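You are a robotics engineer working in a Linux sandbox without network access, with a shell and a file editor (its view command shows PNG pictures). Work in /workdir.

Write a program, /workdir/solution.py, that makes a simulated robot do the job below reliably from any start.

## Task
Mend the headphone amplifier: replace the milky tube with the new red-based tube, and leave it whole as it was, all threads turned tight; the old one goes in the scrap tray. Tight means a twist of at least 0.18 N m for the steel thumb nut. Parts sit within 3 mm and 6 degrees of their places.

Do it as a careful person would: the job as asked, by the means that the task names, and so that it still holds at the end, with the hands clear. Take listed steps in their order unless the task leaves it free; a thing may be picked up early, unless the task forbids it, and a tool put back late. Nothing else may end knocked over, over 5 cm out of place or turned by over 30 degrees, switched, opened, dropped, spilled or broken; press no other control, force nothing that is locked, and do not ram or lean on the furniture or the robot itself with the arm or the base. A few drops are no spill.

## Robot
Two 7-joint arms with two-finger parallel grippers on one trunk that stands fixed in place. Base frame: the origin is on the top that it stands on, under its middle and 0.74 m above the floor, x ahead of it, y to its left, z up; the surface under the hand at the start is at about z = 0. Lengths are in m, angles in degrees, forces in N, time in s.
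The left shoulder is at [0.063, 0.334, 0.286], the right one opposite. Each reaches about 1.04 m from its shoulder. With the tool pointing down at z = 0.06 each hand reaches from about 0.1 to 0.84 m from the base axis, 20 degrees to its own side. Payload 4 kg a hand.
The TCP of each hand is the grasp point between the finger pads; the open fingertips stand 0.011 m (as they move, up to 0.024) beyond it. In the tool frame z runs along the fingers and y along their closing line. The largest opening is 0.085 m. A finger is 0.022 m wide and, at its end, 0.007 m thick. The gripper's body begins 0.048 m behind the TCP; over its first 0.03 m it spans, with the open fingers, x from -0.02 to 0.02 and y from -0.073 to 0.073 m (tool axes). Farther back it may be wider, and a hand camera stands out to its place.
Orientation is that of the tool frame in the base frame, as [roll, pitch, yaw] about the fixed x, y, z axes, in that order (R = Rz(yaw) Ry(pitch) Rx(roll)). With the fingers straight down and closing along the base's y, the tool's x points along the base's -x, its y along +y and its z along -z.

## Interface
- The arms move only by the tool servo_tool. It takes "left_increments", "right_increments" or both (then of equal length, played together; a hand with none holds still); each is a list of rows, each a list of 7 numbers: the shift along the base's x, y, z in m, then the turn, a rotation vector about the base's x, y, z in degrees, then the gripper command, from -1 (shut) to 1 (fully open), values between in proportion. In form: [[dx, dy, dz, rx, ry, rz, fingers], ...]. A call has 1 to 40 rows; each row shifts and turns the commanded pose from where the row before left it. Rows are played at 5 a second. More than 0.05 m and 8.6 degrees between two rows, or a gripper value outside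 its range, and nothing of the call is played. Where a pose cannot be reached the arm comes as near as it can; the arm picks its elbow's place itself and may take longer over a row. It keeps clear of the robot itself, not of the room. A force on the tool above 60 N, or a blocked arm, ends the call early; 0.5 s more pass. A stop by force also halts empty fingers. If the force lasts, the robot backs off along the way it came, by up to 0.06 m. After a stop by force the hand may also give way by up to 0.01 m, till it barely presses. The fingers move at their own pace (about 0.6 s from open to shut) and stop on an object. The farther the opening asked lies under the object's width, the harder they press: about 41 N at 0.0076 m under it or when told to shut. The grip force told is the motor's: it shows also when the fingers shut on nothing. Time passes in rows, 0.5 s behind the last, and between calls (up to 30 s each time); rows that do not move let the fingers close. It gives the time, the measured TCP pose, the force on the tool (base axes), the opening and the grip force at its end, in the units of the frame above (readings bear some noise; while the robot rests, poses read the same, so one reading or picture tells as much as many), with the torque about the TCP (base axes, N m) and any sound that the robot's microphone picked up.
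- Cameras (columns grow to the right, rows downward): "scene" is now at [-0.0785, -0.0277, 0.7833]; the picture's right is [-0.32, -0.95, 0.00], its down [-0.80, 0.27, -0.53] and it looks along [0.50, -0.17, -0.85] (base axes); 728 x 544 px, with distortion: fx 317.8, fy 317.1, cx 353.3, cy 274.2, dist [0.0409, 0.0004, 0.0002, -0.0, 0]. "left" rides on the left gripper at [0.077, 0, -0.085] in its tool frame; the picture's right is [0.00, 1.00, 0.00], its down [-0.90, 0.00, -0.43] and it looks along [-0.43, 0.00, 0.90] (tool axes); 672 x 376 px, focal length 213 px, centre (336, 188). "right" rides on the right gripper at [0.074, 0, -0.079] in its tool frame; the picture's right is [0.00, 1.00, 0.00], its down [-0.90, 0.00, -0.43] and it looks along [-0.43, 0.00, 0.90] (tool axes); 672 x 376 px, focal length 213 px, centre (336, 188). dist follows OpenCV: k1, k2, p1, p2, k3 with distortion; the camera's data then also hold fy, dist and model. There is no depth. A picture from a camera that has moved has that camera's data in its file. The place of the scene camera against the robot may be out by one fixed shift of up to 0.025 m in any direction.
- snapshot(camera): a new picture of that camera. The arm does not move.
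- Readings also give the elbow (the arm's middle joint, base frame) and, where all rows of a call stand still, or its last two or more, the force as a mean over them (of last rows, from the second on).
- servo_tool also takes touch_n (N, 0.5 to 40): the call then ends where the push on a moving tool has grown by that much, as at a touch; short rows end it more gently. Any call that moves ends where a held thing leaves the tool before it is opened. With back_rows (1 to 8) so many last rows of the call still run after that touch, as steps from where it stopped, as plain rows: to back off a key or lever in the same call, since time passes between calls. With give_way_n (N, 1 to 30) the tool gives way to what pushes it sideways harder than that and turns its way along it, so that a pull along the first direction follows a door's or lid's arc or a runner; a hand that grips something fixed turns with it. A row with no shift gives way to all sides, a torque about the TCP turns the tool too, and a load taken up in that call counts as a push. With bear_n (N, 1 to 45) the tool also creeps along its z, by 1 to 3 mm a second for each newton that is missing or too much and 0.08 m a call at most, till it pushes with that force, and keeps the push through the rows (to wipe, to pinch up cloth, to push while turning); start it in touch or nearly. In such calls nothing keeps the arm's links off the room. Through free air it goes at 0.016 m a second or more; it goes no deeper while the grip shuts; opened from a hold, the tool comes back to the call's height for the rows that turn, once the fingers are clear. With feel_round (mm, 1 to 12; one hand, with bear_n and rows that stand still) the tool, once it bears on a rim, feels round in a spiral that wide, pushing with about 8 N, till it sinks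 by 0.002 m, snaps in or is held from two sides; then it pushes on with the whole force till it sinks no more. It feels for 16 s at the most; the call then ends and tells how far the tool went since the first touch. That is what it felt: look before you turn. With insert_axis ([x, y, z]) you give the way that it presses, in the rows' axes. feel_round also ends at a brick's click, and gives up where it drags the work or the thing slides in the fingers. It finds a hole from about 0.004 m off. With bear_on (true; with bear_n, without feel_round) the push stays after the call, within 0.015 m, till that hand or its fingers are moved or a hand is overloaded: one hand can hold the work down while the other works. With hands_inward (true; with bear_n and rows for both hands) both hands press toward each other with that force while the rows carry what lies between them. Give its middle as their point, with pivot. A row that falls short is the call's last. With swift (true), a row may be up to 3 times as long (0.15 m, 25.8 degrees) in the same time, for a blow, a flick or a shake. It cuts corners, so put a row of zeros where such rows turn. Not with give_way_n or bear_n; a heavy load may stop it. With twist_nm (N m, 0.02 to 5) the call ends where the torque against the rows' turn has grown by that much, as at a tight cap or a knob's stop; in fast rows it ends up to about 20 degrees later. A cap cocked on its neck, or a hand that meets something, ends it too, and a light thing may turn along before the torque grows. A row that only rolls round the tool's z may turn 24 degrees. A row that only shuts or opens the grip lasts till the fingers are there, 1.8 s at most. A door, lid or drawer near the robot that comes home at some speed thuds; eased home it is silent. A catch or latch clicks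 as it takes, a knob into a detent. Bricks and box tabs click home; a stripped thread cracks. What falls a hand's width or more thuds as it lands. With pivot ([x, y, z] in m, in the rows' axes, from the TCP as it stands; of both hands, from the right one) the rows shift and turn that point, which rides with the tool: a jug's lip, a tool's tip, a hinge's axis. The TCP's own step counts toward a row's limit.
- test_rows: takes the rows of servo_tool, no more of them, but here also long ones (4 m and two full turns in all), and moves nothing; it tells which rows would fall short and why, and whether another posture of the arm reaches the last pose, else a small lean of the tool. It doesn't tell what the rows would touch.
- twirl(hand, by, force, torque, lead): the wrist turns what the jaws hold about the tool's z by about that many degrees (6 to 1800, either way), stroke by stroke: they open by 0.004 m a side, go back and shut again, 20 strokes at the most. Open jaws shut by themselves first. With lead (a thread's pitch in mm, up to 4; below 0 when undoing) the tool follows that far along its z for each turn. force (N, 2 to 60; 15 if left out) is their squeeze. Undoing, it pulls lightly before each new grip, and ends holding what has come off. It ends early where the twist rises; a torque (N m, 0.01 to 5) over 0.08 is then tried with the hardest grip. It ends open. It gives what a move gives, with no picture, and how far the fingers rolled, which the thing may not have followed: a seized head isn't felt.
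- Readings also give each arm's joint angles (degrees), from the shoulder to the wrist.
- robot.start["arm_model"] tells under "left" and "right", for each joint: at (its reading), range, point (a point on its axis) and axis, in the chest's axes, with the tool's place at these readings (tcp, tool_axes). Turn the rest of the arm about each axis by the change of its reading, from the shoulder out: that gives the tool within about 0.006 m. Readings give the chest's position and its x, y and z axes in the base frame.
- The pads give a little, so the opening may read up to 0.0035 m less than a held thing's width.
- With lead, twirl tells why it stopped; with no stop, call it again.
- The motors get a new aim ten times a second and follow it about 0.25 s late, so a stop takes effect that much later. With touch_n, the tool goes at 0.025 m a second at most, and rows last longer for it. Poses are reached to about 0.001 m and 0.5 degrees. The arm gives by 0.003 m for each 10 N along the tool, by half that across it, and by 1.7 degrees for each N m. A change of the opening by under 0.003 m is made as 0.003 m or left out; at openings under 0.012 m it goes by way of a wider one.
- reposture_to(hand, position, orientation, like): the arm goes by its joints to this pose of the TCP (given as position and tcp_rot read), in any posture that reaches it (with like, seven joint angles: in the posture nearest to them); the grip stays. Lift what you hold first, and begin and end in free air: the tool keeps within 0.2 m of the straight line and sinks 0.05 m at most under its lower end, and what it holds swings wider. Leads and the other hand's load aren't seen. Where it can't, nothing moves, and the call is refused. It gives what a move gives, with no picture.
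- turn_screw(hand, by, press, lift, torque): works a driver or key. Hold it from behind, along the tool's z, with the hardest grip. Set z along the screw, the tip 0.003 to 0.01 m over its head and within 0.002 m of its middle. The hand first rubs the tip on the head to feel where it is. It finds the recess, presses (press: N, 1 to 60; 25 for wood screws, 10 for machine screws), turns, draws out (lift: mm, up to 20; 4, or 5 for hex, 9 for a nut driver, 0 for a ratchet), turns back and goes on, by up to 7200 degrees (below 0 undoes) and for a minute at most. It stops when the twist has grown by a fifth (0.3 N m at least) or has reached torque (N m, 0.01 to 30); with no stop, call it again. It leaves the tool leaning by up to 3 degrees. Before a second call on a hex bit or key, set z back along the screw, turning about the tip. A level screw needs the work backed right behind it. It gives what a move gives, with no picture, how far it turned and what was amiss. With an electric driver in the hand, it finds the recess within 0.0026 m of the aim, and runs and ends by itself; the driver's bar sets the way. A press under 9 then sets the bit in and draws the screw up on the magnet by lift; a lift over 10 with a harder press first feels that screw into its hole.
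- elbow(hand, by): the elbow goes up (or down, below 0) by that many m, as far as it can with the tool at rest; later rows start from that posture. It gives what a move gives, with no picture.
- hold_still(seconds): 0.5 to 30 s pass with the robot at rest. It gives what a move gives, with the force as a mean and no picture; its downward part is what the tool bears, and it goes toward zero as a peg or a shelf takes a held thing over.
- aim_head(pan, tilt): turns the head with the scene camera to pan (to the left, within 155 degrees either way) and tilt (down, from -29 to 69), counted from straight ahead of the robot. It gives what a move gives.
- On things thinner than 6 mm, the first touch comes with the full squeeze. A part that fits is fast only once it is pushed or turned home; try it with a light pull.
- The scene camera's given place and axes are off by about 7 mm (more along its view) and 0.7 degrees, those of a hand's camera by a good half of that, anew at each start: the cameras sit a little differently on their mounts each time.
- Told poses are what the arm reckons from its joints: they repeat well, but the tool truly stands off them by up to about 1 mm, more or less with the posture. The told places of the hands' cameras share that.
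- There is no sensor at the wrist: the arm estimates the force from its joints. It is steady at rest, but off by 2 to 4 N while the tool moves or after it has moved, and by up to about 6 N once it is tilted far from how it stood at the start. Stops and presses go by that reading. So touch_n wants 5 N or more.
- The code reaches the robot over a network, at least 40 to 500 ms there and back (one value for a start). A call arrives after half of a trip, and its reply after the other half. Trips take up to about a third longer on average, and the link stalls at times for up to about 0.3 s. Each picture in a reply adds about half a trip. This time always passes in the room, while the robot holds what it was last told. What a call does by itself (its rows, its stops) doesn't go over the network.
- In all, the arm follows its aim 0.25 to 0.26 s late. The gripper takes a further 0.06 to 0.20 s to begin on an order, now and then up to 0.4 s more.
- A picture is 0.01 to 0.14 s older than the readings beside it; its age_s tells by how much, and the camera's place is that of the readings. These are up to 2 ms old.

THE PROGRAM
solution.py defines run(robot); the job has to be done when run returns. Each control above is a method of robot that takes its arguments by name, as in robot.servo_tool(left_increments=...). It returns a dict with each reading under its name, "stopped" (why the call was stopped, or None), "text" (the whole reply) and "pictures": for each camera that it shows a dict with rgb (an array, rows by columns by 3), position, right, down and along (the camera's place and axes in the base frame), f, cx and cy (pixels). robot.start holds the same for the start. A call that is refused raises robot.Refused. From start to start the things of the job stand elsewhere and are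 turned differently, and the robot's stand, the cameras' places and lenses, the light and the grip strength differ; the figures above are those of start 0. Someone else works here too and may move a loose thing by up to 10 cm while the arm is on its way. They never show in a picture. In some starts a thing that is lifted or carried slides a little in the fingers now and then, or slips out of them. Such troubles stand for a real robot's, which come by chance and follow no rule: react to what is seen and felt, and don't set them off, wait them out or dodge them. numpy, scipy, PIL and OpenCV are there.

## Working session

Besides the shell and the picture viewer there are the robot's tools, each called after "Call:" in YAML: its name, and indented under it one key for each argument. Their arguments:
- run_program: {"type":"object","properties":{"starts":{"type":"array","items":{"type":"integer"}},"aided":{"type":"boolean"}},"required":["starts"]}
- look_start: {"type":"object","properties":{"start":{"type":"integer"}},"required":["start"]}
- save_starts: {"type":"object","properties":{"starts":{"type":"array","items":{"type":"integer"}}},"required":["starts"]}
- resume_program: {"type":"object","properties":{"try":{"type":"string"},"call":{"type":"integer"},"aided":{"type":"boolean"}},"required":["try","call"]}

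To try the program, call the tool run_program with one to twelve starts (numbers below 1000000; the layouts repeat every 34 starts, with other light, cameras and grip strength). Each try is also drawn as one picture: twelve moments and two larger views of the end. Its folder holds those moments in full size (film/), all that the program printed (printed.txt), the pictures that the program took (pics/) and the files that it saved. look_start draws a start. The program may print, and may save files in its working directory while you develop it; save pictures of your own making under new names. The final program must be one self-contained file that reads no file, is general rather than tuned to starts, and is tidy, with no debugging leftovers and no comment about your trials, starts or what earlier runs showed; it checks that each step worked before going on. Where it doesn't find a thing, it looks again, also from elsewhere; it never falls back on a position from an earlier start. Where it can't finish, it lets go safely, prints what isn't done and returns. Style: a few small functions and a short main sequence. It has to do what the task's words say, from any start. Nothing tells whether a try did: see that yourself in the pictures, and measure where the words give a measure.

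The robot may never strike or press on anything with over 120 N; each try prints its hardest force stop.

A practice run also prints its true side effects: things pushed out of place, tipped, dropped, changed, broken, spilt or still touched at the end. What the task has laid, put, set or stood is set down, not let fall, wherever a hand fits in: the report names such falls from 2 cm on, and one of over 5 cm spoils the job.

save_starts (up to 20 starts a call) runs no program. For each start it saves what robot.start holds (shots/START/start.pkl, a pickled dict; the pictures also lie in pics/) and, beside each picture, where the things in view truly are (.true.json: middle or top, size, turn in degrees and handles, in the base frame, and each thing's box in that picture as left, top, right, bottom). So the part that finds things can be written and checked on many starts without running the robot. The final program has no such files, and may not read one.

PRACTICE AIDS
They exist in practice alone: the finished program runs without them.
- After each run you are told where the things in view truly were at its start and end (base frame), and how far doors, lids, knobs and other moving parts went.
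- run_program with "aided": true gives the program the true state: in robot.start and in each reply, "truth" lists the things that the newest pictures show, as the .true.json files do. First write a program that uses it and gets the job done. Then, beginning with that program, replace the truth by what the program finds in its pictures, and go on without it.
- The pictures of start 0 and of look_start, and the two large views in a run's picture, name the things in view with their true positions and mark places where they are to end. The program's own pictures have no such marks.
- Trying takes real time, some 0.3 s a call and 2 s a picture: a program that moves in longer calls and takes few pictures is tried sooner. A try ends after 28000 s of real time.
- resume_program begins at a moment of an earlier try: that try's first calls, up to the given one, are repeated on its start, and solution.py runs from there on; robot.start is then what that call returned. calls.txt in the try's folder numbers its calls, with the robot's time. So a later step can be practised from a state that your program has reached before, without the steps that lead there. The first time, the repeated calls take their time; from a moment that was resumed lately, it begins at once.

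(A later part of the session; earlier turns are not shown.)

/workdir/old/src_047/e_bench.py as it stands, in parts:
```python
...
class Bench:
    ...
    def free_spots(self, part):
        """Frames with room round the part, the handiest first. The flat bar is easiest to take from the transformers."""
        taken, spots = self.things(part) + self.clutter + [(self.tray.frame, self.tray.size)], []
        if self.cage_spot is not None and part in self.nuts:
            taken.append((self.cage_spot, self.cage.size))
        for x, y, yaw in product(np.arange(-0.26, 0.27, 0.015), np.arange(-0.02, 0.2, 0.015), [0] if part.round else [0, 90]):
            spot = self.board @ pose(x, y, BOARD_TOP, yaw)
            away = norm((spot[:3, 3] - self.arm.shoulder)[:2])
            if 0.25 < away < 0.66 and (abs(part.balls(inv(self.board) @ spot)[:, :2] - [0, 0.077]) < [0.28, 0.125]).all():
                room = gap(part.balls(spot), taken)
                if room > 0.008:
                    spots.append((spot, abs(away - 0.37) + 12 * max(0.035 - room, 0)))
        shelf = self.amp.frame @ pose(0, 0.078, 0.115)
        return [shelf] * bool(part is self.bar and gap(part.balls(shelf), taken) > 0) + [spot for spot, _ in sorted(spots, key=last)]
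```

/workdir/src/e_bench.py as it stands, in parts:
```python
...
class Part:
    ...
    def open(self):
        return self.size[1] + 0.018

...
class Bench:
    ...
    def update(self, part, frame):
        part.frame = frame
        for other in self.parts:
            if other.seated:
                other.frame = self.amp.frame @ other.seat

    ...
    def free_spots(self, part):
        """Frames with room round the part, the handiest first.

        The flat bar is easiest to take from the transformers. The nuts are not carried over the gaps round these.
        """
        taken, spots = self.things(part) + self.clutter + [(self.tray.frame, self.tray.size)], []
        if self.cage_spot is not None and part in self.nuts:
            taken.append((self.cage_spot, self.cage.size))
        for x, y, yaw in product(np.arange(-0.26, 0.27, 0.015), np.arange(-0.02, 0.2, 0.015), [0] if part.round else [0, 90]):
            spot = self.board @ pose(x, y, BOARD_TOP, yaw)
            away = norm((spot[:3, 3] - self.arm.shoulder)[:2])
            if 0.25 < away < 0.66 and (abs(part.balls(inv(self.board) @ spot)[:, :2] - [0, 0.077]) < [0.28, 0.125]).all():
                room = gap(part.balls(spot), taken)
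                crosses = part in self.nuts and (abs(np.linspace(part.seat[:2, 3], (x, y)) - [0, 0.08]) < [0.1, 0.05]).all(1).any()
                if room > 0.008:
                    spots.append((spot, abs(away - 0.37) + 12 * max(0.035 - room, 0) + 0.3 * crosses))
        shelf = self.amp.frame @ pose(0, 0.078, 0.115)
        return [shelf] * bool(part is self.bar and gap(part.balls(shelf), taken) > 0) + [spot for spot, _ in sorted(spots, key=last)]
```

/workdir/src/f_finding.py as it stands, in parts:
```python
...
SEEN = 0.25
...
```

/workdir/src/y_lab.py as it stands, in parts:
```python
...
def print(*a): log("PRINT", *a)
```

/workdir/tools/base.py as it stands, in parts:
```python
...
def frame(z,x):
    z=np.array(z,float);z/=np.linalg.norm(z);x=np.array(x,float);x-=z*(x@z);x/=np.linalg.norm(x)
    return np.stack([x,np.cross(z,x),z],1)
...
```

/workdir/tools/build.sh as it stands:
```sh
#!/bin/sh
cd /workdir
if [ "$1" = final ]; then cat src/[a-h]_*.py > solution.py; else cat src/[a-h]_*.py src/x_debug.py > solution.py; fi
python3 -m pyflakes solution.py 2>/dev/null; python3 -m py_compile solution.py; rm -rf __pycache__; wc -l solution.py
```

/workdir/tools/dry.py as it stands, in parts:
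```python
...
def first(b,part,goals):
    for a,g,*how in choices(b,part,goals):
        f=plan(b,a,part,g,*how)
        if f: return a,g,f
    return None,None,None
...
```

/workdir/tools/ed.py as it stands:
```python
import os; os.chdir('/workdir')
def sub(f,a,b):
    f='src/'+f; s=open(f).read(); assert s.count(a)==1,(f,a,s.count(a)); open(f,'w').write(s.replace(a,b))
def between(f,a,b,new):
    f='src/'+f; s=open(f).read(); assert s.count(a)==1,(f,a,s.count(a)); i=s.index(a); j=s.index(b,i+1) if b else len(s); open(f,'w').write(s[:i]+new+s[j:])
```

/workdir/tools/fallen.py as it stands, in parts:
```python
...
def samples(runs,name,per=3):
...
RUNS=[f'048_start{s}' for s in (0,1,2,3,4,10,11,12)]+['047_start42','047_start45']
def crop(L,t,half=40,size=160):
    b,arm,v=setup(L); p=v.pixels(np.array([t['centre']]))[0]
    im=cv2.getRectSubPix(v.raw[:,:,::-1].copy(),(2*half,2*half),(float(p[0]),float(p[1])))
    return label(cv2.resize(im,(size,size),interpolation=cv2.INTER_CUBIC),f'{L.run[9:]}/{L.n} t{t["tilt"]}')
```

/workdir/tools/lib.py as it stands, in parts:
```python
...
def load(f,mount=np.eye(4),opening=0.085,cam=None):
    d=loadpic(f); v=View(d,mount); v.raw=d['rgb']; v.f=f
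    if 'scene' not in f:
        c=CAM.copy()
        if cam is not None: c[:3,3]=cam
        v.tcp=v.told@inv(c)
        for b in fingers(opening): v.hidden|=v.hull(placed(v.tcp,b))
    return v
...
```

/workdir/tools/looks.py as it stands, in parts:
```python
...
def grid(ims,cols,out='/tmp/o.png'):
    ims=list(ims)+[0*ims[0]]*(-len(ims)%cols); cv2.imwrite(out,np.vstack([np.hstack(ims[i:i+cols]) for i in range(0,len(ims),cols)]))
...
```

```bash
cd /workdir && grep -h "LAB" runs/048_start*/log.txt | sed 's/^\[[0-9]*\] //' | cut -c1-110; grep -H "slipped" runs/04[0-7]_start*/log.txt | cut -c1-140
```

```text
LAB dropped left thumb nut 19 -> 0 [-129.   25.   18.]
LAB recovered left thumb nut 0
LAB dropped right thumb nut 26 -> 0 [ 88.   7. 159.]
LAB recovered right thumb nut 0
LAB failed left thumb nut cannot unpack non-iterable NoneType object
LAB dropped right thumb nut 28 -> 90 [125.   5.  23.]
LAB recovered right thumb nut 0
LAB dropped right thumb nut 16 -> 0 [155.   3.  18.]
LAB recovered right thumb nut 0
LAB dropped right thumb nut 27 -> 0 [ 88.   4. 159.]
LAB recovered right thumb nut 0
LAB dropped shield 127 -> 90 [-159.   65.   29.]
LAB recovered shield 0
LAB dropped shield 125 -> 90 [-162.   69.   29.]
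LAB recovered shield 0
LAB dropped shield 73 -> 0 [-58.  33.  97.]
LAB recovered shield 0
LAB dropped shield 101 -> 82 [-129.   32.   45.]
LAB failed shield the shield could not be put on the mat
LAB dropped left thumb nut 16 -> 180 [-183.   77.   18.]
LAB failed left thumb nut the left thumb nut could not be put on the mat
LAB dropped right thumb nut 58 -> 0 [130.  -4.  18.]
LAB recovered right thumb nut 0
LAB failed right thumb nut cannot unpack non-iterable NoneType object
LAB dropped shield 100 -> 45 [-51.  24. 139.]
LAB failed shield the shield could not be put on the mat
LAB dropped left thumb nut 54 -> 0 [-32.   5. 159.]
LAB recovered left thumb nut 0
LAB dropped right thumb nut 51 -> 0 [157. -14.  18.]
LAB recovered right thumb nut 0
LAB dropped left thumb nut 47 -> 0 [-28.   0. 159.]
LAB recovered left thumb nut 0
LAB dropped right thumb nut 40 -> 180 [190.  20.  18.]
LAB failed right thumb nut the right thumb nut could not be put on the mat
LAB dropped left thumb nut 27 -> 0 [-51.  -3. 159.]
LAB recovered left thumb nut 0
LAB dropped left thumb nut 35 -> 90 [-54.  36.  72.]
LAB failed left thumb nut the left thumb nut could not be put on the mat
LAB dropped shield 95 -> 0 [86. 21. 97.]
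LAB recovered shield 0
LAB dropped shield 111 -> 90 [148.  74.  29.]
LAB recovered shield 0
LAB dropped shield 99 -> 0 [101.  24.  97.]
LAB recovered shield 0
LAB dropped shield 143 -> 0 [150.  34.  48.]
LAB recovered shield 0
LAB dropped left thumb nut 27 -> 90 [-140.   35.   23.]
LAB failed left thumb nut the left thumb nut could not be put on the mat
LAB dropped right thumb nut 23 -> 90 [ 995. -253. -727.]
LAB failed right thumb nut the right thumb nut could not be put on the mat
LAB dropped shield 166 -> 0 [-138.   84.   48.]
LAB recovered shield 0
LAB dropped shield 132 -> 90 [-162.   70.   29.]
LAB failed shield the shield could not be put on the mat
LAB dropped left thumb nut 40 -> 180 [-137.   29.   18.]
LAB failed left thumb nut the left thumb nut could not be put on the mat
LAB dropped right thumb nut 29 -> 0 [146.  -1.  18.]
LAB recovered right thumb nut 0
LAB dropped right thumb nut 37 -> 180 [139.  -1.  18.]
LAB failed right thumb nut the right thumb nut could not be put on the mat
LAB dropped shield 113 -> 90 [-232.   14.   33.]
LAB recovered shield 0
LAB dropped shield 89 -> 72 [-130.   49.   40.]
LAB failed shield the shield could not be put on the mat
LAB dropped left thumb nut 49 -> 90 [-29.  35.  72.]
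LAB failed left thumb nut the left thumb nut could not be put on the mat
LAB dropped right thumb nut 42 -> 90 [377. 106.  13.]
LAB failed right thumb nut the right thumb nut could not be put on the mat
LAB dropped shield 148 -> 52 [111.  59. 118.]
LAB failed shield the shield could not be put on the mat
LAB dropped left thumb nut 48 -> 90 [-138.   41.   23.]
LAB failed left thumb nut the left thumb nut could not be put on the mat
LAB dropped right thumb nut 17 -> 25 [212.   2.  20.]
LAB recovered right thumb nut 25
LAB failed right thumb nut cannot unpack non-iterable NoneType object
LAB dropped shield 147 -> 90 [-163.  343.   19.]
LAB failed shield the shield could not be put on the mat
LAB dropped left thumb nut 44 -> 90 [-131.   51.   23.]
LAB failed left thumb nut the left thumb nut could not be put on the mat
LAB dropped right thumb nut 20 -> 180 [196.  56.  18.]
LAB recovered right thumb nut 0
LAB dropped right thumb nut 17 -> 180 [364. 108.   8.]
LAB failed right thumb nut the right thumb nut could not be put on the mat
LAB dropped shield 165 -> 0 [-109.  127.   48.]
LAB recovered shield 0
LAB dropped shield 95 -> 53 [-54.  24. 140.]
LAB failed shield the shield could not be put on the mat
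runs/040_start9/log.txt:[91] PRINT Trying again: the new tube slipped out of the fingers
runs/043_start24/log.txt:[269] PRINT Trying again: the left thumb nut slipped out of the fingers
runs/043_start24/log.txt:[671] PRINT Trying again: the cage slipped out of the fingers
runs/046_start9/log.txt:[874] PRINT Trying again: the left thumb nut slipped out of the fingers
runs/047_start42/log.txt:[390] PRINT Trying again: the right thumb nut slipped out of the fingers
runs/047_start42/log.txt:[955] PRINT Trying again: the right thumb nut slipped out of the fingers
runs/047_start42/log.txt:[1329] PRINT Trying again: the right thumb nut slipped out of the fingers
runs/047_start45/log.txt:[395] PRINT Trying again: the right thumb nut slipped out of the fingers
```

```bash
cd /workdir && for r in 043_start24 046_start9 047_start42 047_start45; do echo == $r; grep -B6 -A4 "slipped" runs/$r/log.txt | cut -c1-190 | grep -v "^--" | head -36; done
```

```text
== 043_start24
[169]      #15 standing amplifier sup 0.78 0.3 -0.5 0.0 / 0 0 -0 err [-0.8 -0.7 -0.5] yaw -0.1 
[174]   took 0.0259 29.3 q [ 81.  18.  14. 111.  -6.  51.  25.] F [ 1.8 -0.4  1.2]
[258]    free? False 0.1822 [  1.1  -0.9 -12.9]
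[267]    free? True 0.1887 [ 0.7 -1.  -0.6]
[269]    slide servo_tool left thumb nut [ -1.   1. -31.] tilt 0 z 0.195
[269]    ! servo_tool ['stopped in row 7 (left hand): the held thing left the tool; the commanded pose is now the measured one'] [0.1826, -0.029, 0.2135] [-0.1, -1.6, 0.8] 0.0151
[269] PRINT Trying again: the left thumb nut slipped out of the fingers
[269]      #16 standing left thumb nut sup 0.57 -70.9 -4.0 151.0 / 0 0 109 err [-3.3 -1.5 -5.5] 
[269]   plan left left thumb nut on_the_mat 0.85 -215.0 175.0 10.0 / 0 0 0 hold 0.0 0.0 26.0 / 180 0 0 cpu 1.1
[276]      #17 standing left thumb nut sup 0.54 -71.3 -4.4 151.0 / 0 0 109 err [-3.7 -1.1 -5.5] 
[278]      #18 standing left thumb nut sup 0.48 -70.7 -3.4 151.0 / 0 0 109 err [-2.7 -1.7 -5.5] 
[660]      #56 standing cage sup 0.56 114.1 159.5 10.0 / 0 0 0 err [0.1 0.4 0. ] yaw 0.4 
[662]      #57 standing cage sup 0.83 114.4 159.4 10.0 / 0 0 0 err [-0.1  0.  -0. ] yaw 0.3 
[668]   took 0.0562 32.9 q [62. 52. -2. 65.  1. 63. 26.] F [0.8 0.3 6.2]
[668]      #58 held cage d -0.8 0.5 86.9 / 180 -0 0 err [-1.2 -0.1 -0. ] yaw 0.3 w 0.0562
[671]    slide servo_tool cage [  14.   -1. -119.] tilt 0 z 0.175
[671]    ! servo_tool ['stopped in row 5 (left hand): the held thing left the tool; the commanded pose is now the measured one'] [0.3422, -0.2147, 0.216] [-0.8, -1.7, 0.0] 0.0479
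[671] PRINT Trying again: the cage slipped out of the fingers
[671]      #59 standing cage sup 0.83 114.7 173.4 10.0 / 0 0 0 err [-0.  -0.2 -0. ] yaw 0.4 cpu 4.9
[671]   plan left cage in_its_seat 0.85 None 
[671]   plan left cage in_its_seat 0.97 None 
[671]   plan left cage on_the_mat 0.85 None 
== 046_start9
[860]      #61 standing left thumb nut sup 0.79 -169.5 114.9 10.0 / 0 0 -0 err [ 0.4  0.1 -0.5] 
[862]      #62 standing left thumb nut sup 0.79 -169.5 114.6 10.0 / 0 0 -0 err [-0.   0.1 -0.5] 
[869]   took 0.0251 31.3 q [ 57.  34.  12. 124. -17.  23. -30.] F [-0.2  0.7  0.7]
[869]      #63 held left thumb nut d -0.3 0.0 27.3 / 180 -0 90 err [ 0.3  0.  -0.5] tilt 1 w 0.0251
[874]    slide servo_tool left thumb nut [  -1.   10. -109.] tilt 0 z 0.127
[874]    ! servo_tool ['stopped in row 5 (left hand): the held thing left the tool; the commanded pose is now the measured one'] [0.2987, 0.0693, 0.147] [1.1, 0.0, -0.4] 0.0165
[874] PRINT Trying again: the left thumb nut slipped out of the fingers
[874]      #64 standing left thumb nut sup 0.83 -179.6 114.5 10.0 / 0 0 -0 err [-0.1  0.2 -0.5] 
[874]   plan left left thumb nut in_its_seat 0.85 plain -71.8 -2.0 151.0 / 0 0 -0 hold 0.0 0.0 26.0 / 180 0 90 
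[880]      #65 standing left thumb nut sup 0.80 -179.5 114.5 10.0 / 0 0 -0 err [-0.   0.1 -0.5] 
[882]      #66 standing left thumb nut sup 0.77 -179.4 114.5 10.0 / 0 0 -0 err [-0.1  0.  -0.5] 
== 047_start42
[285]      #15 standing amplifier sup 0.83 -0.3 0.2 0.0 / 0 0 0 err [ 0.6 -0.9 -0.5] yaw 0.1 
[291]   took 0.0258 29.8 q [ 47.  16.   3. 114.  -1.  50. -88.] F [-1.4  1.7  2.2]
[374]    free? False 0.1835 [-4.5  5.  -9.5]
[383]    free? True 0.1881 [-2.4  1.6 -1.2]
[390]    slide servo_tool right thumb nut [-45.  20. -80.] tilt 180 z 0.202
[390]    ! servo_tool ['stopped in row 7 (right hand): the held thing left the tool; the commanded pose is now the measured one'] [0.3446, -0.1762, 0.2206] [-2.2, 3.6, -1.4] 0.0182
[390] PRINT Trying again: the right thumb nut slipped out of the fingers
[390]      #16 standing right thumb nut sup 0.61 28.8 63.6 115.0 / 0 0 131 err [0.8 1.5 0.5] tilt 180 
[390] STEP 6 transfer cage
[390]   plan right cage on_the_mat 0.85 plain 175.0 55.0 10.0 / 0 0 90 hold 0.0 0.0 86.0 / 180 0 180 
[396]      #17 standing amplifier sup 0.82 -0.8 -0.1 0.0 / 0 0 0 err [ 1.1 -0.  -0.5] yaw 0.0 
[942]    slide servo_tool right thumb nut [ 4. -1. -5.] tilt 169 z 0.174
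[946]    push True from 69.8 -2.9 167.5 / -0 0 -126 to 69.6 -2.9 163.4 / -0 0 -126 F [-1.3  1.9  2.2]
[950]    slide servo_tool right thumb nut [-1.  5. -5.] tilt 169 z 0.172
[950]    free? True 0.196 [-1.1  2.8 -1.2]
[955]    slide servo_tool right thumb nut [  7.  -5. -21.] tilt 158 z 0.184
[955]    ! servo_tool ['stopped in row 11 (right hand): the held thing left the tool; the commanded pose is now the measured one'] [0.3212, -0.0788, 0.2035] [-0.6, 2.8, 2.1] 0.0175
[955] PRINT Trying again: the right thumb nut slipped out of the fingers
[955]      #72 standing right thumb nut sup 0.32 64.6 -6.4 151.0 / 0 0 -127 err [-3.1  3.4 -4.5] tilt 158 
[955]   plan right right thumb nut in_its_seat 0.85 plain 71.1 -1.0 151.0 / 0 0 -1 hold 0.0 0.0 26.0 / 180 0 0 
[965]      #73 standing right thumb nut sup 0.44 58.2 -8.4 151.0 / 0 0 -127 err [ 2.9  0.2 -4.5] tilt 158 
[967]      #74 standing right thumb nut sup 0.43 57.9 -8.6 151.0 / 0 0 -127 err [ 3.1  0.1 -4.5] tilt 158 
[1316]    slide servo_tool right thumb nut [ 2. -1.  1.] tilt 179 z 0.177
[1316]      #102 held right thumb nut d 0.3 -0.1 30.4 / 180 -0 0 err [-3.1  1.3 -0.8] tilt 179 w 0.0251
[1316]      #102 standing amplifier sup 0.79 -0.8 -0.2 0.0 / 0 0 -1 err [-0.   0.3 -0.5] yaw -0.5 
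[1320]    push True from 72.4 1.9 166.4 / -0 0 25 to 72.9 1.7 157.9 / -0 0 25 F [-1.8  1.8  2.7]
[1324]    free? True 0.1929 [-2.1  1.6 -0.5]
[1329]    slide servo_tool right thumb nut [ -2.  -8. -14.] tilt 153 z 0.178
[1329] PRINT Trying again: the right thumb nut slipped out of the fingers
[1329]      #103 standing right thumb nut sup 0.33 73.4 9.7 151.0 / 0 0 24 err [-4.7  2.1 -5.5] tilt 153 
[1329]   plan right right thumb nut in_its_seat 0.85 plain 71.2 -0.9 151.0 / 0 0 -1 hold 0.0 0.0 26.0 / 180 0 -30 
[1335]      #104 standing right thumb nut sup 0.36 73.2 7.9 151.0 / 0 0 24 err [-3.3  3.2 -5.5] tilt 153 
[1337]      #105 standing right thumb nut sup 0.37 73.3 7.8 151.0 / 0 0 24 err [-3.3  3.4 -5.5] tilt 153 
== 047_start45
[280]   took 0.0261 39.8 q [ 89.  35.  22.  84. -14.  64.  25.] F [ 0.5 -0.6  1.2]
[369]    free? False 0.1819 [ 3.8 -4.  -7.9]
[380]    free? False 0.1835 [ -0.3  -5.7 -11.6]
[388]    free? True 0.1895 [-0.9 -1.8 -0.1]
[395]    slide servo_tool right thumb nut [ -26.  -26. -130.] tilt 90 z 0.202
[395]    ! servo_tool ['stopped in row 7 (left hand): the held thing left the tool; the commanded pose is now the measured one'] [0.2655, -0.0706, 0.2207] [-0.8, -1.4, 1.4] 0.018
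[395] PRINT Trying again: the right thumb nut slipped out of the fingers
[395]      #19 standing right thumb nut sup 0.26 91.8 96.9 60.0 / 0 0 54 err [ 39.9 -95.2  -4.5] tilt 90 
[395] STEP 6 transfer cage
[395]   plan left cage on_the_mat 0.85 plain 115.0 160.0 10.0 / 0 0 -0 hold 0.0 0.0 86.0 / 180 0 0 
[399]      #20 standing amplifier sup 0.82 0.5 -2.1 0.0 / 0 0 0 err [-0.3 -1.  -0.5] yaw 0.3 
```

```bash
cd /workdir && cp old/src_tumbled/*.py src/ && sed -n 1,135p src/g_handling.py && sed -n 15,45p src/f_finding.py && sed -n 72,92p src/f_finding.py
```

```text
# ---------------------------------------------------------------- where things go

def on_the_mat(bench, part):
    """Upright frames on free spots from which the working arm can take the part again."""
    for spot in bench.free_spots(part):
        frames = [spot @ turn for turn in part.turns]
        if any(bench.arm.strain(tcp, hover(tcp)) < 0.9 and bench.fits(bench.arm, tcp, part.open + 0.004, part)
               for tcp in frames @ downward(z=part.grip)):
            yield frames


def in_its_seat(bench, part):
    return [bench.amp.frame @ part.seat], [bench.amp.frame @ part.seat @ turn for turn in part.turns]


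def in_the_tray(bench, part):
    """Frames in which the tube leans far over, with its pins on the tray's floor."""
    for tilt, yaw in product((90, 75, 60, 52, 45, 35), (0, 30, -30, 60, -60, 90)):
        yield [bench.tray.frame @ pose(z=0.018, yaw=yaw + half) @ pose(x=-0.022, pitch=tilt) @ pose(z=-0.009) @ turn
               for half in (0, 180) for turn in part.turns[:4]]


def laid_on_the_mat(bench, part):
    """Lying frames from which the working arm can stand the part up with ease."""
    hold, foot = crosswise(waists(part)[0], 0, 50, 0, 0, 0.02), pose(z=-part.size[2] / 2)
    for spot in bench.free_spots(Part("room", [], (0.08, 0.08, 0.03))):
        frames = [pose(*spot[:2, 3], BOARD_TOP + part.size[0] / 2 + 0.001, yaw, 90) @ foot for yaw in range(0, 360, 15)]
        yield [frame @ turn for frame in frames if bench.arm.strain(frame @ hold, hover(frame @ hold)) < 0.75
               and bench.fits(bench.arm, frame @ hold, part.open + 0.01, part) for turn in part.turns[:12 if part.tilt == 180 else 1]]


def waists(part):
    """How far from its foot a round part is taken in order to tip it up, and where else if there is no room."""
    return list(dict.fromkeys(max(share * part.size[2], 0.014) for share in (0.65, 0.28)))


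def hover(tcp):
    return raised(tcp, np.clip(0.22 - tcp[2, 3], 0.04, 0.09))


def crosswise(along, spin, lean, skew, yaw, back=0.0175):
    """A hold across a round part: so far from its foot, spun about its axis, leaning to its tip and turned about the vertical."""
    return pose(z=along, roll=skew) @ pose(yaw=spin, pitch=-lean) @ downward(z=back, yaw=yaw)


def first_that_fit(bench, arm, part, families):
    for family in families:
        yield from islice((hold for hold in family
                           if all(bench.fits(arm, part.frame @ hold, opening, part) for opening in (part.open, part.size[1]))), 1)


def plain_holds(bench, arm, part):
    """Poses of the TCP, in the part's frame, from which the arm can set it down upright, or lying if it is upside down."""
    if part.upright:
        return first_that_fit(bench, arm, part, ([turn @ downward(z=part.grip + more) for more in (0, 0.001)] for turn in part.turns))
    if part.tilt == 90:
        ways = product(waists(part), (0, 10, -10, 20, -20), (50, 58, 42), (0, 180))
    else:
        ways = product([part.size[2] - waists(part)[0]], range(0, 360, 30), (130,), (0, 180))
    return first_that_fit(bench, arm, part, ([crosswise(along, spin, lean, 0, yaw, back) for back in np.arange(0.014, 0.0201, 0.001)]
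                                             for along, spin, lean, yaw in ways))


def cramped_holds(bench, arm, part):
    """Holds on a standing part that are higher up, off its middle or leaning."""
    shifts = dict.fromkeys(np.array([0, 1, -1, 2, -2]) * (part.size[0] - part.size[1]) / 5)
    heights = np.arange(part.grip - 0.022, part.size[2] - min(0.012, part.size[2] / 2 - 0.001), 0.002)
    return first_that_fit(bench, arm, part, ([turn @ pose(x, 0, z, pitch=lean) @ downward(z=0.022) for z in heights]
                                             for lean, x, turn in product((0, -15, 15, -30, -45), shifts, part.turns)))


def roomy_holds(bench, arm, part):
    """Holds on a lying part that leave the hand room, as square and as near its middle as can be.

    Taken askew, it turns into line between the fingers.
    """
    def room(hold):
        return min(bench.room(arm, part.frame @ hold, part.open, solids), 0.1 * (0.98 - arm.strain(hover(part.frame @ hold))), 0.004)

    def cost(values, yaw):
        return abs(values[0] - 0.56 * part.size[2]) / 10 + abs(values[3]) / 8000 - 2 * room(crosswise(*values, yaw))

    solids = bench.solids(part)
    for along, lean, yaw in product(np.multiply([(0.48, 0.75), (0.28, 0.48)], part.size[2]), ((40, 100), (100, 140)), (0, 180)):
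        best = differential_evolution(cost, [along, (-32, 32), lean, (-20, 20)], (yaw,), maxiter=30, popsize=10, polish=False)
        if room(hold := crosswise(*best.x, yaw)) > 0.001:
            yield hold


def plan(bench, arm, part, goals, most=0.98, holds=plain_holds):
    """A goal to which the arm can bring the part with at most this strain, and the hold for that; None if there is none.

    The goals come in groups, the best group first. Within a group, little strain and level fingers count.
    """
    start = arm.tcp if arm is bench.busy else bench.ready(arm)
    if arm.load:
        ways = [(arm.hold, [start])]
    else:
        arm.opening = part.open
        ways = ((hold, bench.route(arm, start, part.frame @ hold)) for hold in holds(bench, arm, part)
                if arm.strain(part.frame @ hold, hover(part.frame @ hold)) < most)
    ways, refused = list(islice(filter(last, ways), 12)), 0
    for group in goals(bench, part) if ways else []:
        options = [(max(arm.strain(goal @ hold, hover(goal @ hold), there[-1]), 0.4),
                    abs(there[-1][2, 1]) + abs((goal @ hold)[2, 1]), goal, hold, there)
                   for goal in group for hold, there in ways if there and bench.fits(arm, goal @ hold, part.open, part)]
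        for strain, _, goal, hold, there in sorted(options, key=lambda option: option[0] + option[1]):
            back = (there and strain < most and refused < 30 and bench.route(arm, hover(goal @ hold), bench.ready(arm))
                    and bench.route(arm, there[-1], goal @ hold, part, hold))
            if back:
                bench.use(arm)
                if arm.can_follow(there + back):
                    return goal, hold
                refused += 1
                if not arm.can_follow(there):
                    there.clear()
    return None


def choices(bench, part, goals):
    """Arms, goals, strains and holds to try, the best first. A part that lies, or is hard to get at, goes by way of the mat."""
    arms = bench.arm, bench.helper
    if part.upright:
        ways = (goals, plain_holds), (on_the_mat, plain_holds), (on_the_mat, cramped_holds)
        return [(arm, aim, most, holds) for (aim, holds), arm, most in product(ways, arms, (0.85, 0.97))
                if arm is bench.arm or aim is not in_its_seat]
    ways = (on_the_mat, 0.85, plain_holds), (laid_on_the_mat, 0.97, roomy_holds), (on_the_mat, 0.97, plain_holds)
    if part.tilt == 180:
        ways = (laid_on_the_mat, 0.85, plain_holds), (laid_on_the_mat, 0.97, plain_holds)
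    return [(arm, *way) for way, arm in product(ways, arms)]


# ---------------------------------------------------------------- taking and setting down


def standing(bench, view, part, radius, tilt=0, shapes=None):
    """The frame with this tilt, near the part's last one, that fits the picture best, and how well it does."""
    shapes, lies, middle = shapes or bench.shapes(part), tilt == 90, pose(z=part.size[2] / 2)
    slack = (0, 0.004, 0.004, 6, 0, 0) if lies else (0.004, 0.004, 0, 0, 0, 0 if part.round else 3)

    def floor(frame):
        return part.frame[2, 3] if part.seat is None else bench.floor((frame @ middle)[:3, 3], part)

    def grounded(frame, level):
        yaw = heading(frame[:3, 2] if lies else frame[:3, 0] * np.sign(frame[2, 2]))
        return pose(*(frame @ middle)[:2, 3], level + part.size[0 if lies else 2] / 2, yaw, tilt) @ inv(middle)

    def fitted(frame):
        frame = grounded(frame, floor(frame))
        return fit([masked(bench, view, part, frame)], shapes, frame, slack)[::2]

    found = [fitted(part.frame)]
    turns = np.arange(0, 360, 10) if lies else (0,) if part.round else np.arange(-42, 43, 3) if part.seat is None else np.arange(-90, 90, 3)
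    levels = {part.frame[2, 3]} if part.seat is None else {BOARD_TOP, 0.06, 0.115, round(part.seat[2, 3], 2)}
    for level in levels if radius and found[0][1] < 0.55 else []:
        start = grounded(part.frame, level)
        found += [fitted(frame) for frame in search(masked(bench, view, part, start), shapes, start, radius, turns)
                  if abs(floor(frame) - level) < 0.015
                  and (part is bench.amp or gap(part.balls(raised(frame, 0.002), [1]), bench.things(part)) > -0.008)]
    return max(found, key=lambda item: item[1] + 0.08 * (item is found[0]))


def resting(bench, base, yaw):
    """The frame of a tube that lies with its base's middle over this point, perhaps across the board's edge."""
        yield max((lying, min(support, matches[yaw][2])), refit_tube(bench, view, tube, pose(*tube_match(view, patch, 0, 0)[0])), key=last)


def locate(bench, arm, part, radius=0.13):
    """Looks for the part round its last place, not minding its twin or the grey ring. Returns whether it was seen."""
    part = bench.amp if part.seated else part
    view = arm.look().without(placed(bench.board, ring(0.022, BOARD_TOP, 0.022) + [*GREY_RING, 0]),
                              *(twin.box() for twin in bench.parts if twin.shapes is part.shapes and twin is not part))
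    if part.shapes is TUBE:
        found = [refit_tube(bench, view, part, part.frame), *tubes(bench, view, part, part.frame[:3, 3], radius)]
    else:
        found = [standing(bench, view, part, radius, *way) for way in ((), *part.tumbled * part.fallen)]
    frame, support = max(found, key=last)
    if support > SEEN:
        bench.update(part, frame)
    return support > SEEN


def visit(bench, arm, tcp):
    """Brings the hand to this pose if it can go there with room to spare. Tells whether it is there."""
    with suppress(Trouble, bench.robot.Refused):
```

```bash
cd /workdir && cat > /tmp/t10.py <<'E'
exec(open('/workdir/tools/fallen.py').read())
A=[x for x in samples(RUNS,'tube shield') if abs(x[2]['tilt']-90)<8 or x[2]['tilt']>170]
B=[x for x in samples(RUNS,'tube shield') if x[2]['tilt']<3][::10]
grid([crop(L,t,70,180) for L,n,t in A+B],8)
print(A[0][2])
E
python3 /tmp/t10.py
```

```text
{'name': 'tube shield', 'centre': [0.431, -0.288, 0.029], 'size': [0.038, 0.038, 0.076], 'yaw': -135.0, 'tilt': 90, 'foot_top_z': [0.004, 0.054]}
```

View /tmp/o.png

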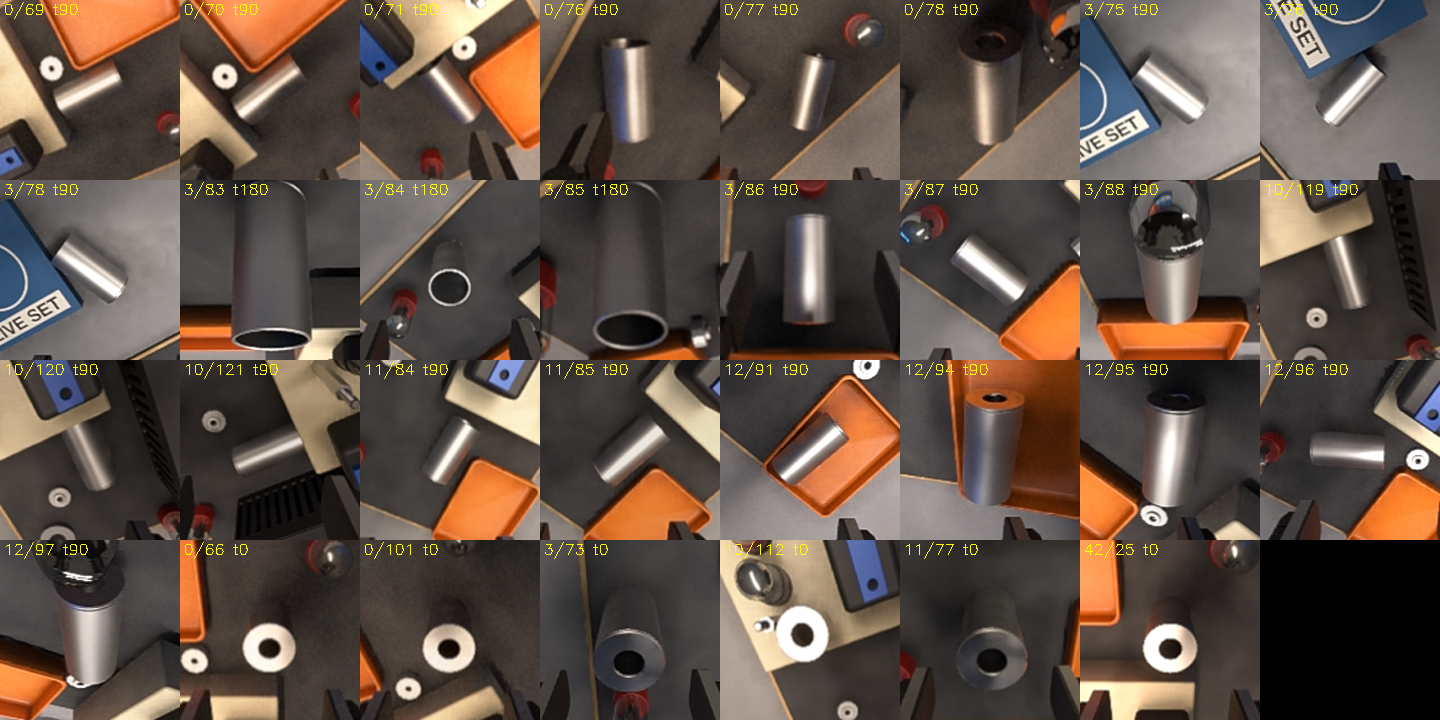

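```bash
cd /workdir && python3 - <<'E'
import pickle
R=pickle.load(open('/tmp/R.pkl','rb'))
for n,t,k,r in R:
    if abs(t-90)<8: print(n[:5],k.ljust(7),' '.join(f'{a}:{r[a][0]:.2f}/{r[a][1]:.0f}' for a in ('u','l0','l1','l2')))
E
cat > /tmp/t10.py <<'E'
exec(open('/workdir/tools/fallen.py').read())
A=[x for x in samples(RUNS,'steel thumb nut') if abs(x[2]['tilt']-90)<8]
grid([crop(L,t,24,140) for L,n,t in A],10)
E
python3 /tmp/t10.py
```

```text
steel 0/33    u:0.14/52 l0:0.59/4 l1:0.33/1 l2:0.50/0
steel 0/34    u:0.21/62 l0:0.50/1 l1:0.39/1 l2:0.43/5
steel 0/37    u:0.51/10 l0:0.22/22 l1:0.64/0 l2:0.59/4
steel 0/38    u:0.46/10 l0:0.19/33 l1:0.20/13 l2:0.63/4
steel 0/39    u:0.20/120 l0:0.41/2 l1:0.42/2 l2:0.60/4
steel 0/40    u:0.34/151 l0:0.75/4 l1:0.18/4 l2:0.45/3
steel 0/41    u:0.32/8 l0:0.27/6 l1:0.24/5 l2:0.64/5
steel 0/42    u:0.22/126 l0:0.26/69 l1:0.50/1 l2:0.41/4
steel 0/43    u:0.49/10 l0:0.15/27 l1:0.16/12 l2:0.66/3
steel 2/20    u:0.21/30 l0:0.26/29 l1:0.25/29 l2:0.24/28
steel 2/21    u:0.20/104 l0:0.45/95 l1:0.35/93 l2:0.31/76
steel 2/49    u:0.15/8 l0:0.39/14 l1:0.36/9 l2:0.30/2
steel 2/50    u:0.04/35 l0:0.44/116 l1:0.32/3 l2:0.42/2
steel 2/52    u:0.07/21 l0:0.29/163 l1:0.18/145 l2:0.22/162
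steel 2/54    u:0.26/7 l0:0.65/0 l1:0.28/2 l2:0.34/2
steel 2/55    u:0.15/12 l0:0.51/5 l1:0.48/1 l2:0.56/1
steel 2/56    u:0.32/7 l0:0.71/0 l1:0.27/5 l2:0.45/4
steel 2/57    u:0.10/127 l0:0.28/108 l1:0.43/2 l2:0.42/1
steel 2/58    u:0.17/133 l0:0.45/99 l1:0.33/6 l2:0.44/2
steel 2/59    u:0.03/32 l0:0.62/1 l1:0.61/2 l2:0.69/2
steel 2/78    u:0.19/83 l0:0.38/140 l1:0.14/33 l2:0.36/63
steel 3/22    u:0.28/62 l0:0.28/15 l1:0.52/1 l2:0.41/5
steel 3/23    u:0.26/6 l0:0.18/15 l1:0.33/0 l2:0.27/6
steel 3/27    u:0.26/6 l0:0.31/130 l1:0.55/1 l2:0.35/7
steel 4/19    u:0.23/6 l0:0.39/151 l1:0.32/100 l2:0.43/5
steel 4/20    u:0.29/6 l0:0.34/103 l1:0.51/1 l2:0.46/6
steel 4/52    u:0.31/6 l0:0.12/21 l1:0.15/9 l2:0.39/2
steel 4/53    u:0.18/156 l0:0.34/2 l1:0.31/2 l2:0.43/1
steel 4/54    u:0.16/93 l0:0.40/118 l1:0.30/2 l2:0.32/3
steel 4/56    u:0.31/7 l0:0.37/2 l1:0.15/125 l2:0.61/1
steel 4/57    u:0.18/117 l0:0.45/1 l1:0.28/2 l2:0.47/3
steel 4/58    u:0.50/12 l0:0.25/7 l1:0.18/4 l2:0.34/6
steel 4/59    u:0.12/156 l0:0.22/127 l1:0.19/122 l2:0.18/101
steel 10/75   u:0.14/31 l0:0.20/29 l1:0.15/31 l2:0.43/4
steel 10/76   u:0.29/71 l0:0.35/69 l1:0.26/70 l2:0.30/85
steel 10/101  u:0.20/41 l0:0.42/5 l1:0.40/5 l2:0.33/5
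steel 11/22   u:0.23/6 l0:0.30/76 l1:0.35/3 l2:0.38/3
steel 11/23   u:0.18/168 l0:0.34/0 l1:0.49/2 l2:0.33/5
steel 11/26   u:0.35/6 l0:0.33/43 l1:0.47/1 l2:0.34/92
steel 11/27   u:0.35/6 l0:0.32/9 l1:0.47/1 l2:0.44/2
steel 11/28   u:0.29/51 l0:0.30/124 l1:0.45/2 l2:0.47/3
steel 11/33   u:0.34/6 l0:0.44/4 l1:0.55/1 l2:0.40/3
steel 11/34   u:0.23/6 l0:0.33/7 l1:0.49/0 l2:0.42/5
steel 11/35   u:0.14/69 l0:0.51/5 l1:0.48/1 l2:0.53/5
steel 11/36   u:0.27/6 l0:0.34/5 l1:0.55/1 l2:0.41/2
steel 11/37   u:0.34/6 l0:0.54/4 l1:0.48/1 l2:0.46/4
steel 11/38   u:0.10/15 l0:0.38/4 l1:0.33/1 l2:0.50/2
steel 11/39   u:0.31/11 l0:0.63/0 l1:0.11/27 l2:0.48/1
steel 45/19   u:0.14/55 l0:0.33/65 l1:0.22/58 l2:0.29/59
tube  0/69    u:0.23/88 l0:0.54/71 l1:0.60/1 l2:0.58/146
tube  0/70    u:0.27/53 l0:0.63/79 l1:0.62/1 l2:0.42/5
tube  0/71    u:0.28/150 l0:0.58/158 l1:0.51/0 l2:0.58/160
tube  0/76    u:0.22/47 l0:0.53/3 l1:0.50/6 l2:0.58/1
tube  0/77    u:0.24/111 l0:0.57/88 l1:0.45/6 l2:0.44/164
tube  0/78    u:0.15/34 l0:0.35/180 l1:0.36/183 l2:0.52/1
tube  3/75    u:0.12/31 l0:0.52/10 l1:0.43/55 l2:0.55/6
tube  3/76    u:0.25/77 l0:0.57/5 l1:0.45/115 l2:0.72/1
tube  3/78    u:0.18/29 l0:0.44/10 l1:0.40/105 l2:0.57/7
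tube  3/86    u:0.14/36 l0:0.63/1 l1:0.65/1 l2:0.44/1
tube  3/87    u:0.20/76 l0:0.80/0 l1:0.79/0 l2:0.52/7
tube  3/88    u:0.20/30 l0:0.38/23 l1:0.39/23 l2:0.38/25
tube  10/119  u:0.24/136 l0:0.59/129 l1:0.53/101 l2:0.44/132
tube  10/120  u:0.26/161 l0:0.40/12 l1:0.54/2 l2:0.32/9
tube  10/121  u:0.23/92 l0:0.60/22 l1:0.60/23 l2:0.57/145
tube  11/84   u:0.20/27 l0:0.47/143 l1:0.67/1 l2:0.54/1
tube  11/85   u:0.28/65 l0:0.75/1 l1:0.75/1 l2:0.67/1
tube  12/91   u:0.13/21 l0:0.59/100 l1:0.45/39 l2:0.50/0
tube  12/94   u:0.12/39 l0:0.45/62 l1:0.58/66 l2:0.35/3
tube  12/95   u:0.25/100 l0:0.41/131 l1:0.39/4 l2:0.49/6
tube  12/96   u:0.25/95 l0:0.68/1 l1:0.69/1 l2:0.58/1
tube  12/97   u:0.22/22 l0:0.19/10 l1:0.42/105 l2:0.54/2
```

View /tmp/o.png

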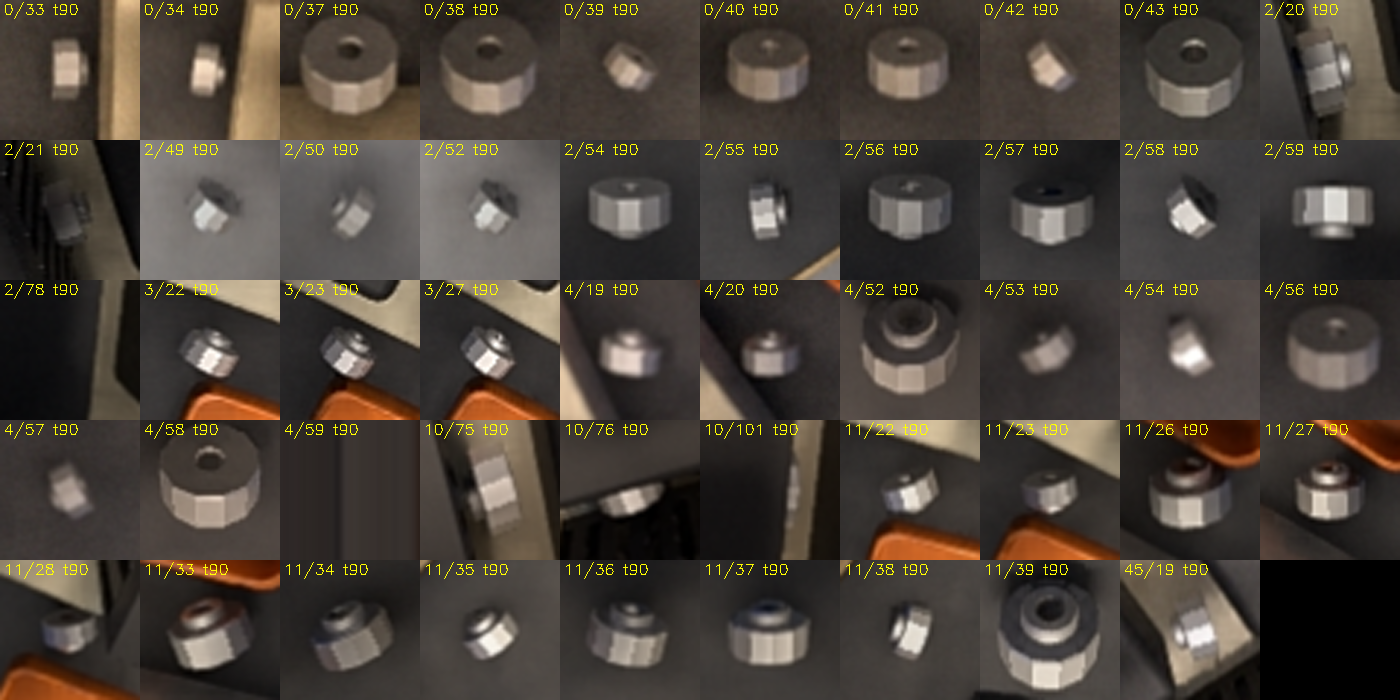

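```bash
cd /workdir && for f in b_parts d_arm e_bench f_finding g_handling; do cp old/src_047/$f.py src/$f.py; done && mv src/y_lab.py old/src_tumbled/y_lab.py && python3 - <<'E'
exec(open('tools/ed.py').read())
sub('e_bench.py','''        """Frames with room round the part, the handiest first. The flat bar is easiest to take from the transformers."""
''','''        """Frames with room round the part, the handiest first.

        The flat bar is easiest to take from the transformers. The nuts are not carried over the gaps round these.
        """
''')
sub('e_bench.py','''                if room > 0.008:
                    spots.append((spot, abs(away - 0.37) + 12 * max(0.035 - room, 0)))''','''                crosses = part in self.nuts and (abs(np.linspace(part.seat[:2, 3], (x, y)) - [0, 0.08]) < [0.1, 0.05]).all(1).any()
                if room > 0.008:
                    spots.append((spot, abs(away - 0.37) + 12 * max(0.035 - room, 0) + 0.3 * crosses))''')
sub('f_finding.py','''    frame, support = max(found, key=last)
    if support > SEEN:
        bench.update(part, frame)
    return support > SEEN
''','''    frame, support = max(found, key=last)
    if part.round and frame[2, 2] > 0.8:
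        frame[:3, :3] = bench.board[:3, :3]
    if support > SEEN:
        bench.update(part, frame)
    return support > SEEN
''')
E
diff -r old/src_047 src; tools/build.sh
```

```text
diff -r old/src_047/c_vision.py src/c_vision.py
73c73
<     mask, steps, found = view.hidden.copy(), np.arange(-reach - 1, reach + 1.1, 0.5), []
---
>     mask, steps, found = view.hidden.copy(), np.arange(-reach - 1, reach + 1.1, 0.5), [np.zeros((0, 8))]
diff -r old/src_047/e_bench.py src/e_bench.py
178c178,181
<         """Frames with room round the part, the handiest first. The flat bar is easiest to take from the transformers."""
---
>         """Frames with room round the part, the handiest first.
> 
>         The flat bar is easiest to take from the transformers. The nuts are not carried over the gaps round these.
>         """
186a190
>                 crosses = part in self.nuts and (abs(np.linspace(part.seat[:2, 3], (x, y)) - [0, 0.08]) < [0.1, 0.05]).all(1).any()
188c192
<                     spots.append((spot, abs(away - 0.37) + 12 * max(0.035 - room, 0)))
---
>                     spots.append((spot, abs(away - 0.37) + 12 * max(0.035 - room, 0) + 0.3 * crosses))
diff -r old/src_047/f_finding.py src/f_finding.py
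79a80,81
>     if part.round and frame[2, 2] > 0.8:
>         frame[:3, :3] = bench.board[:3, :3]
1356 solution.py
```

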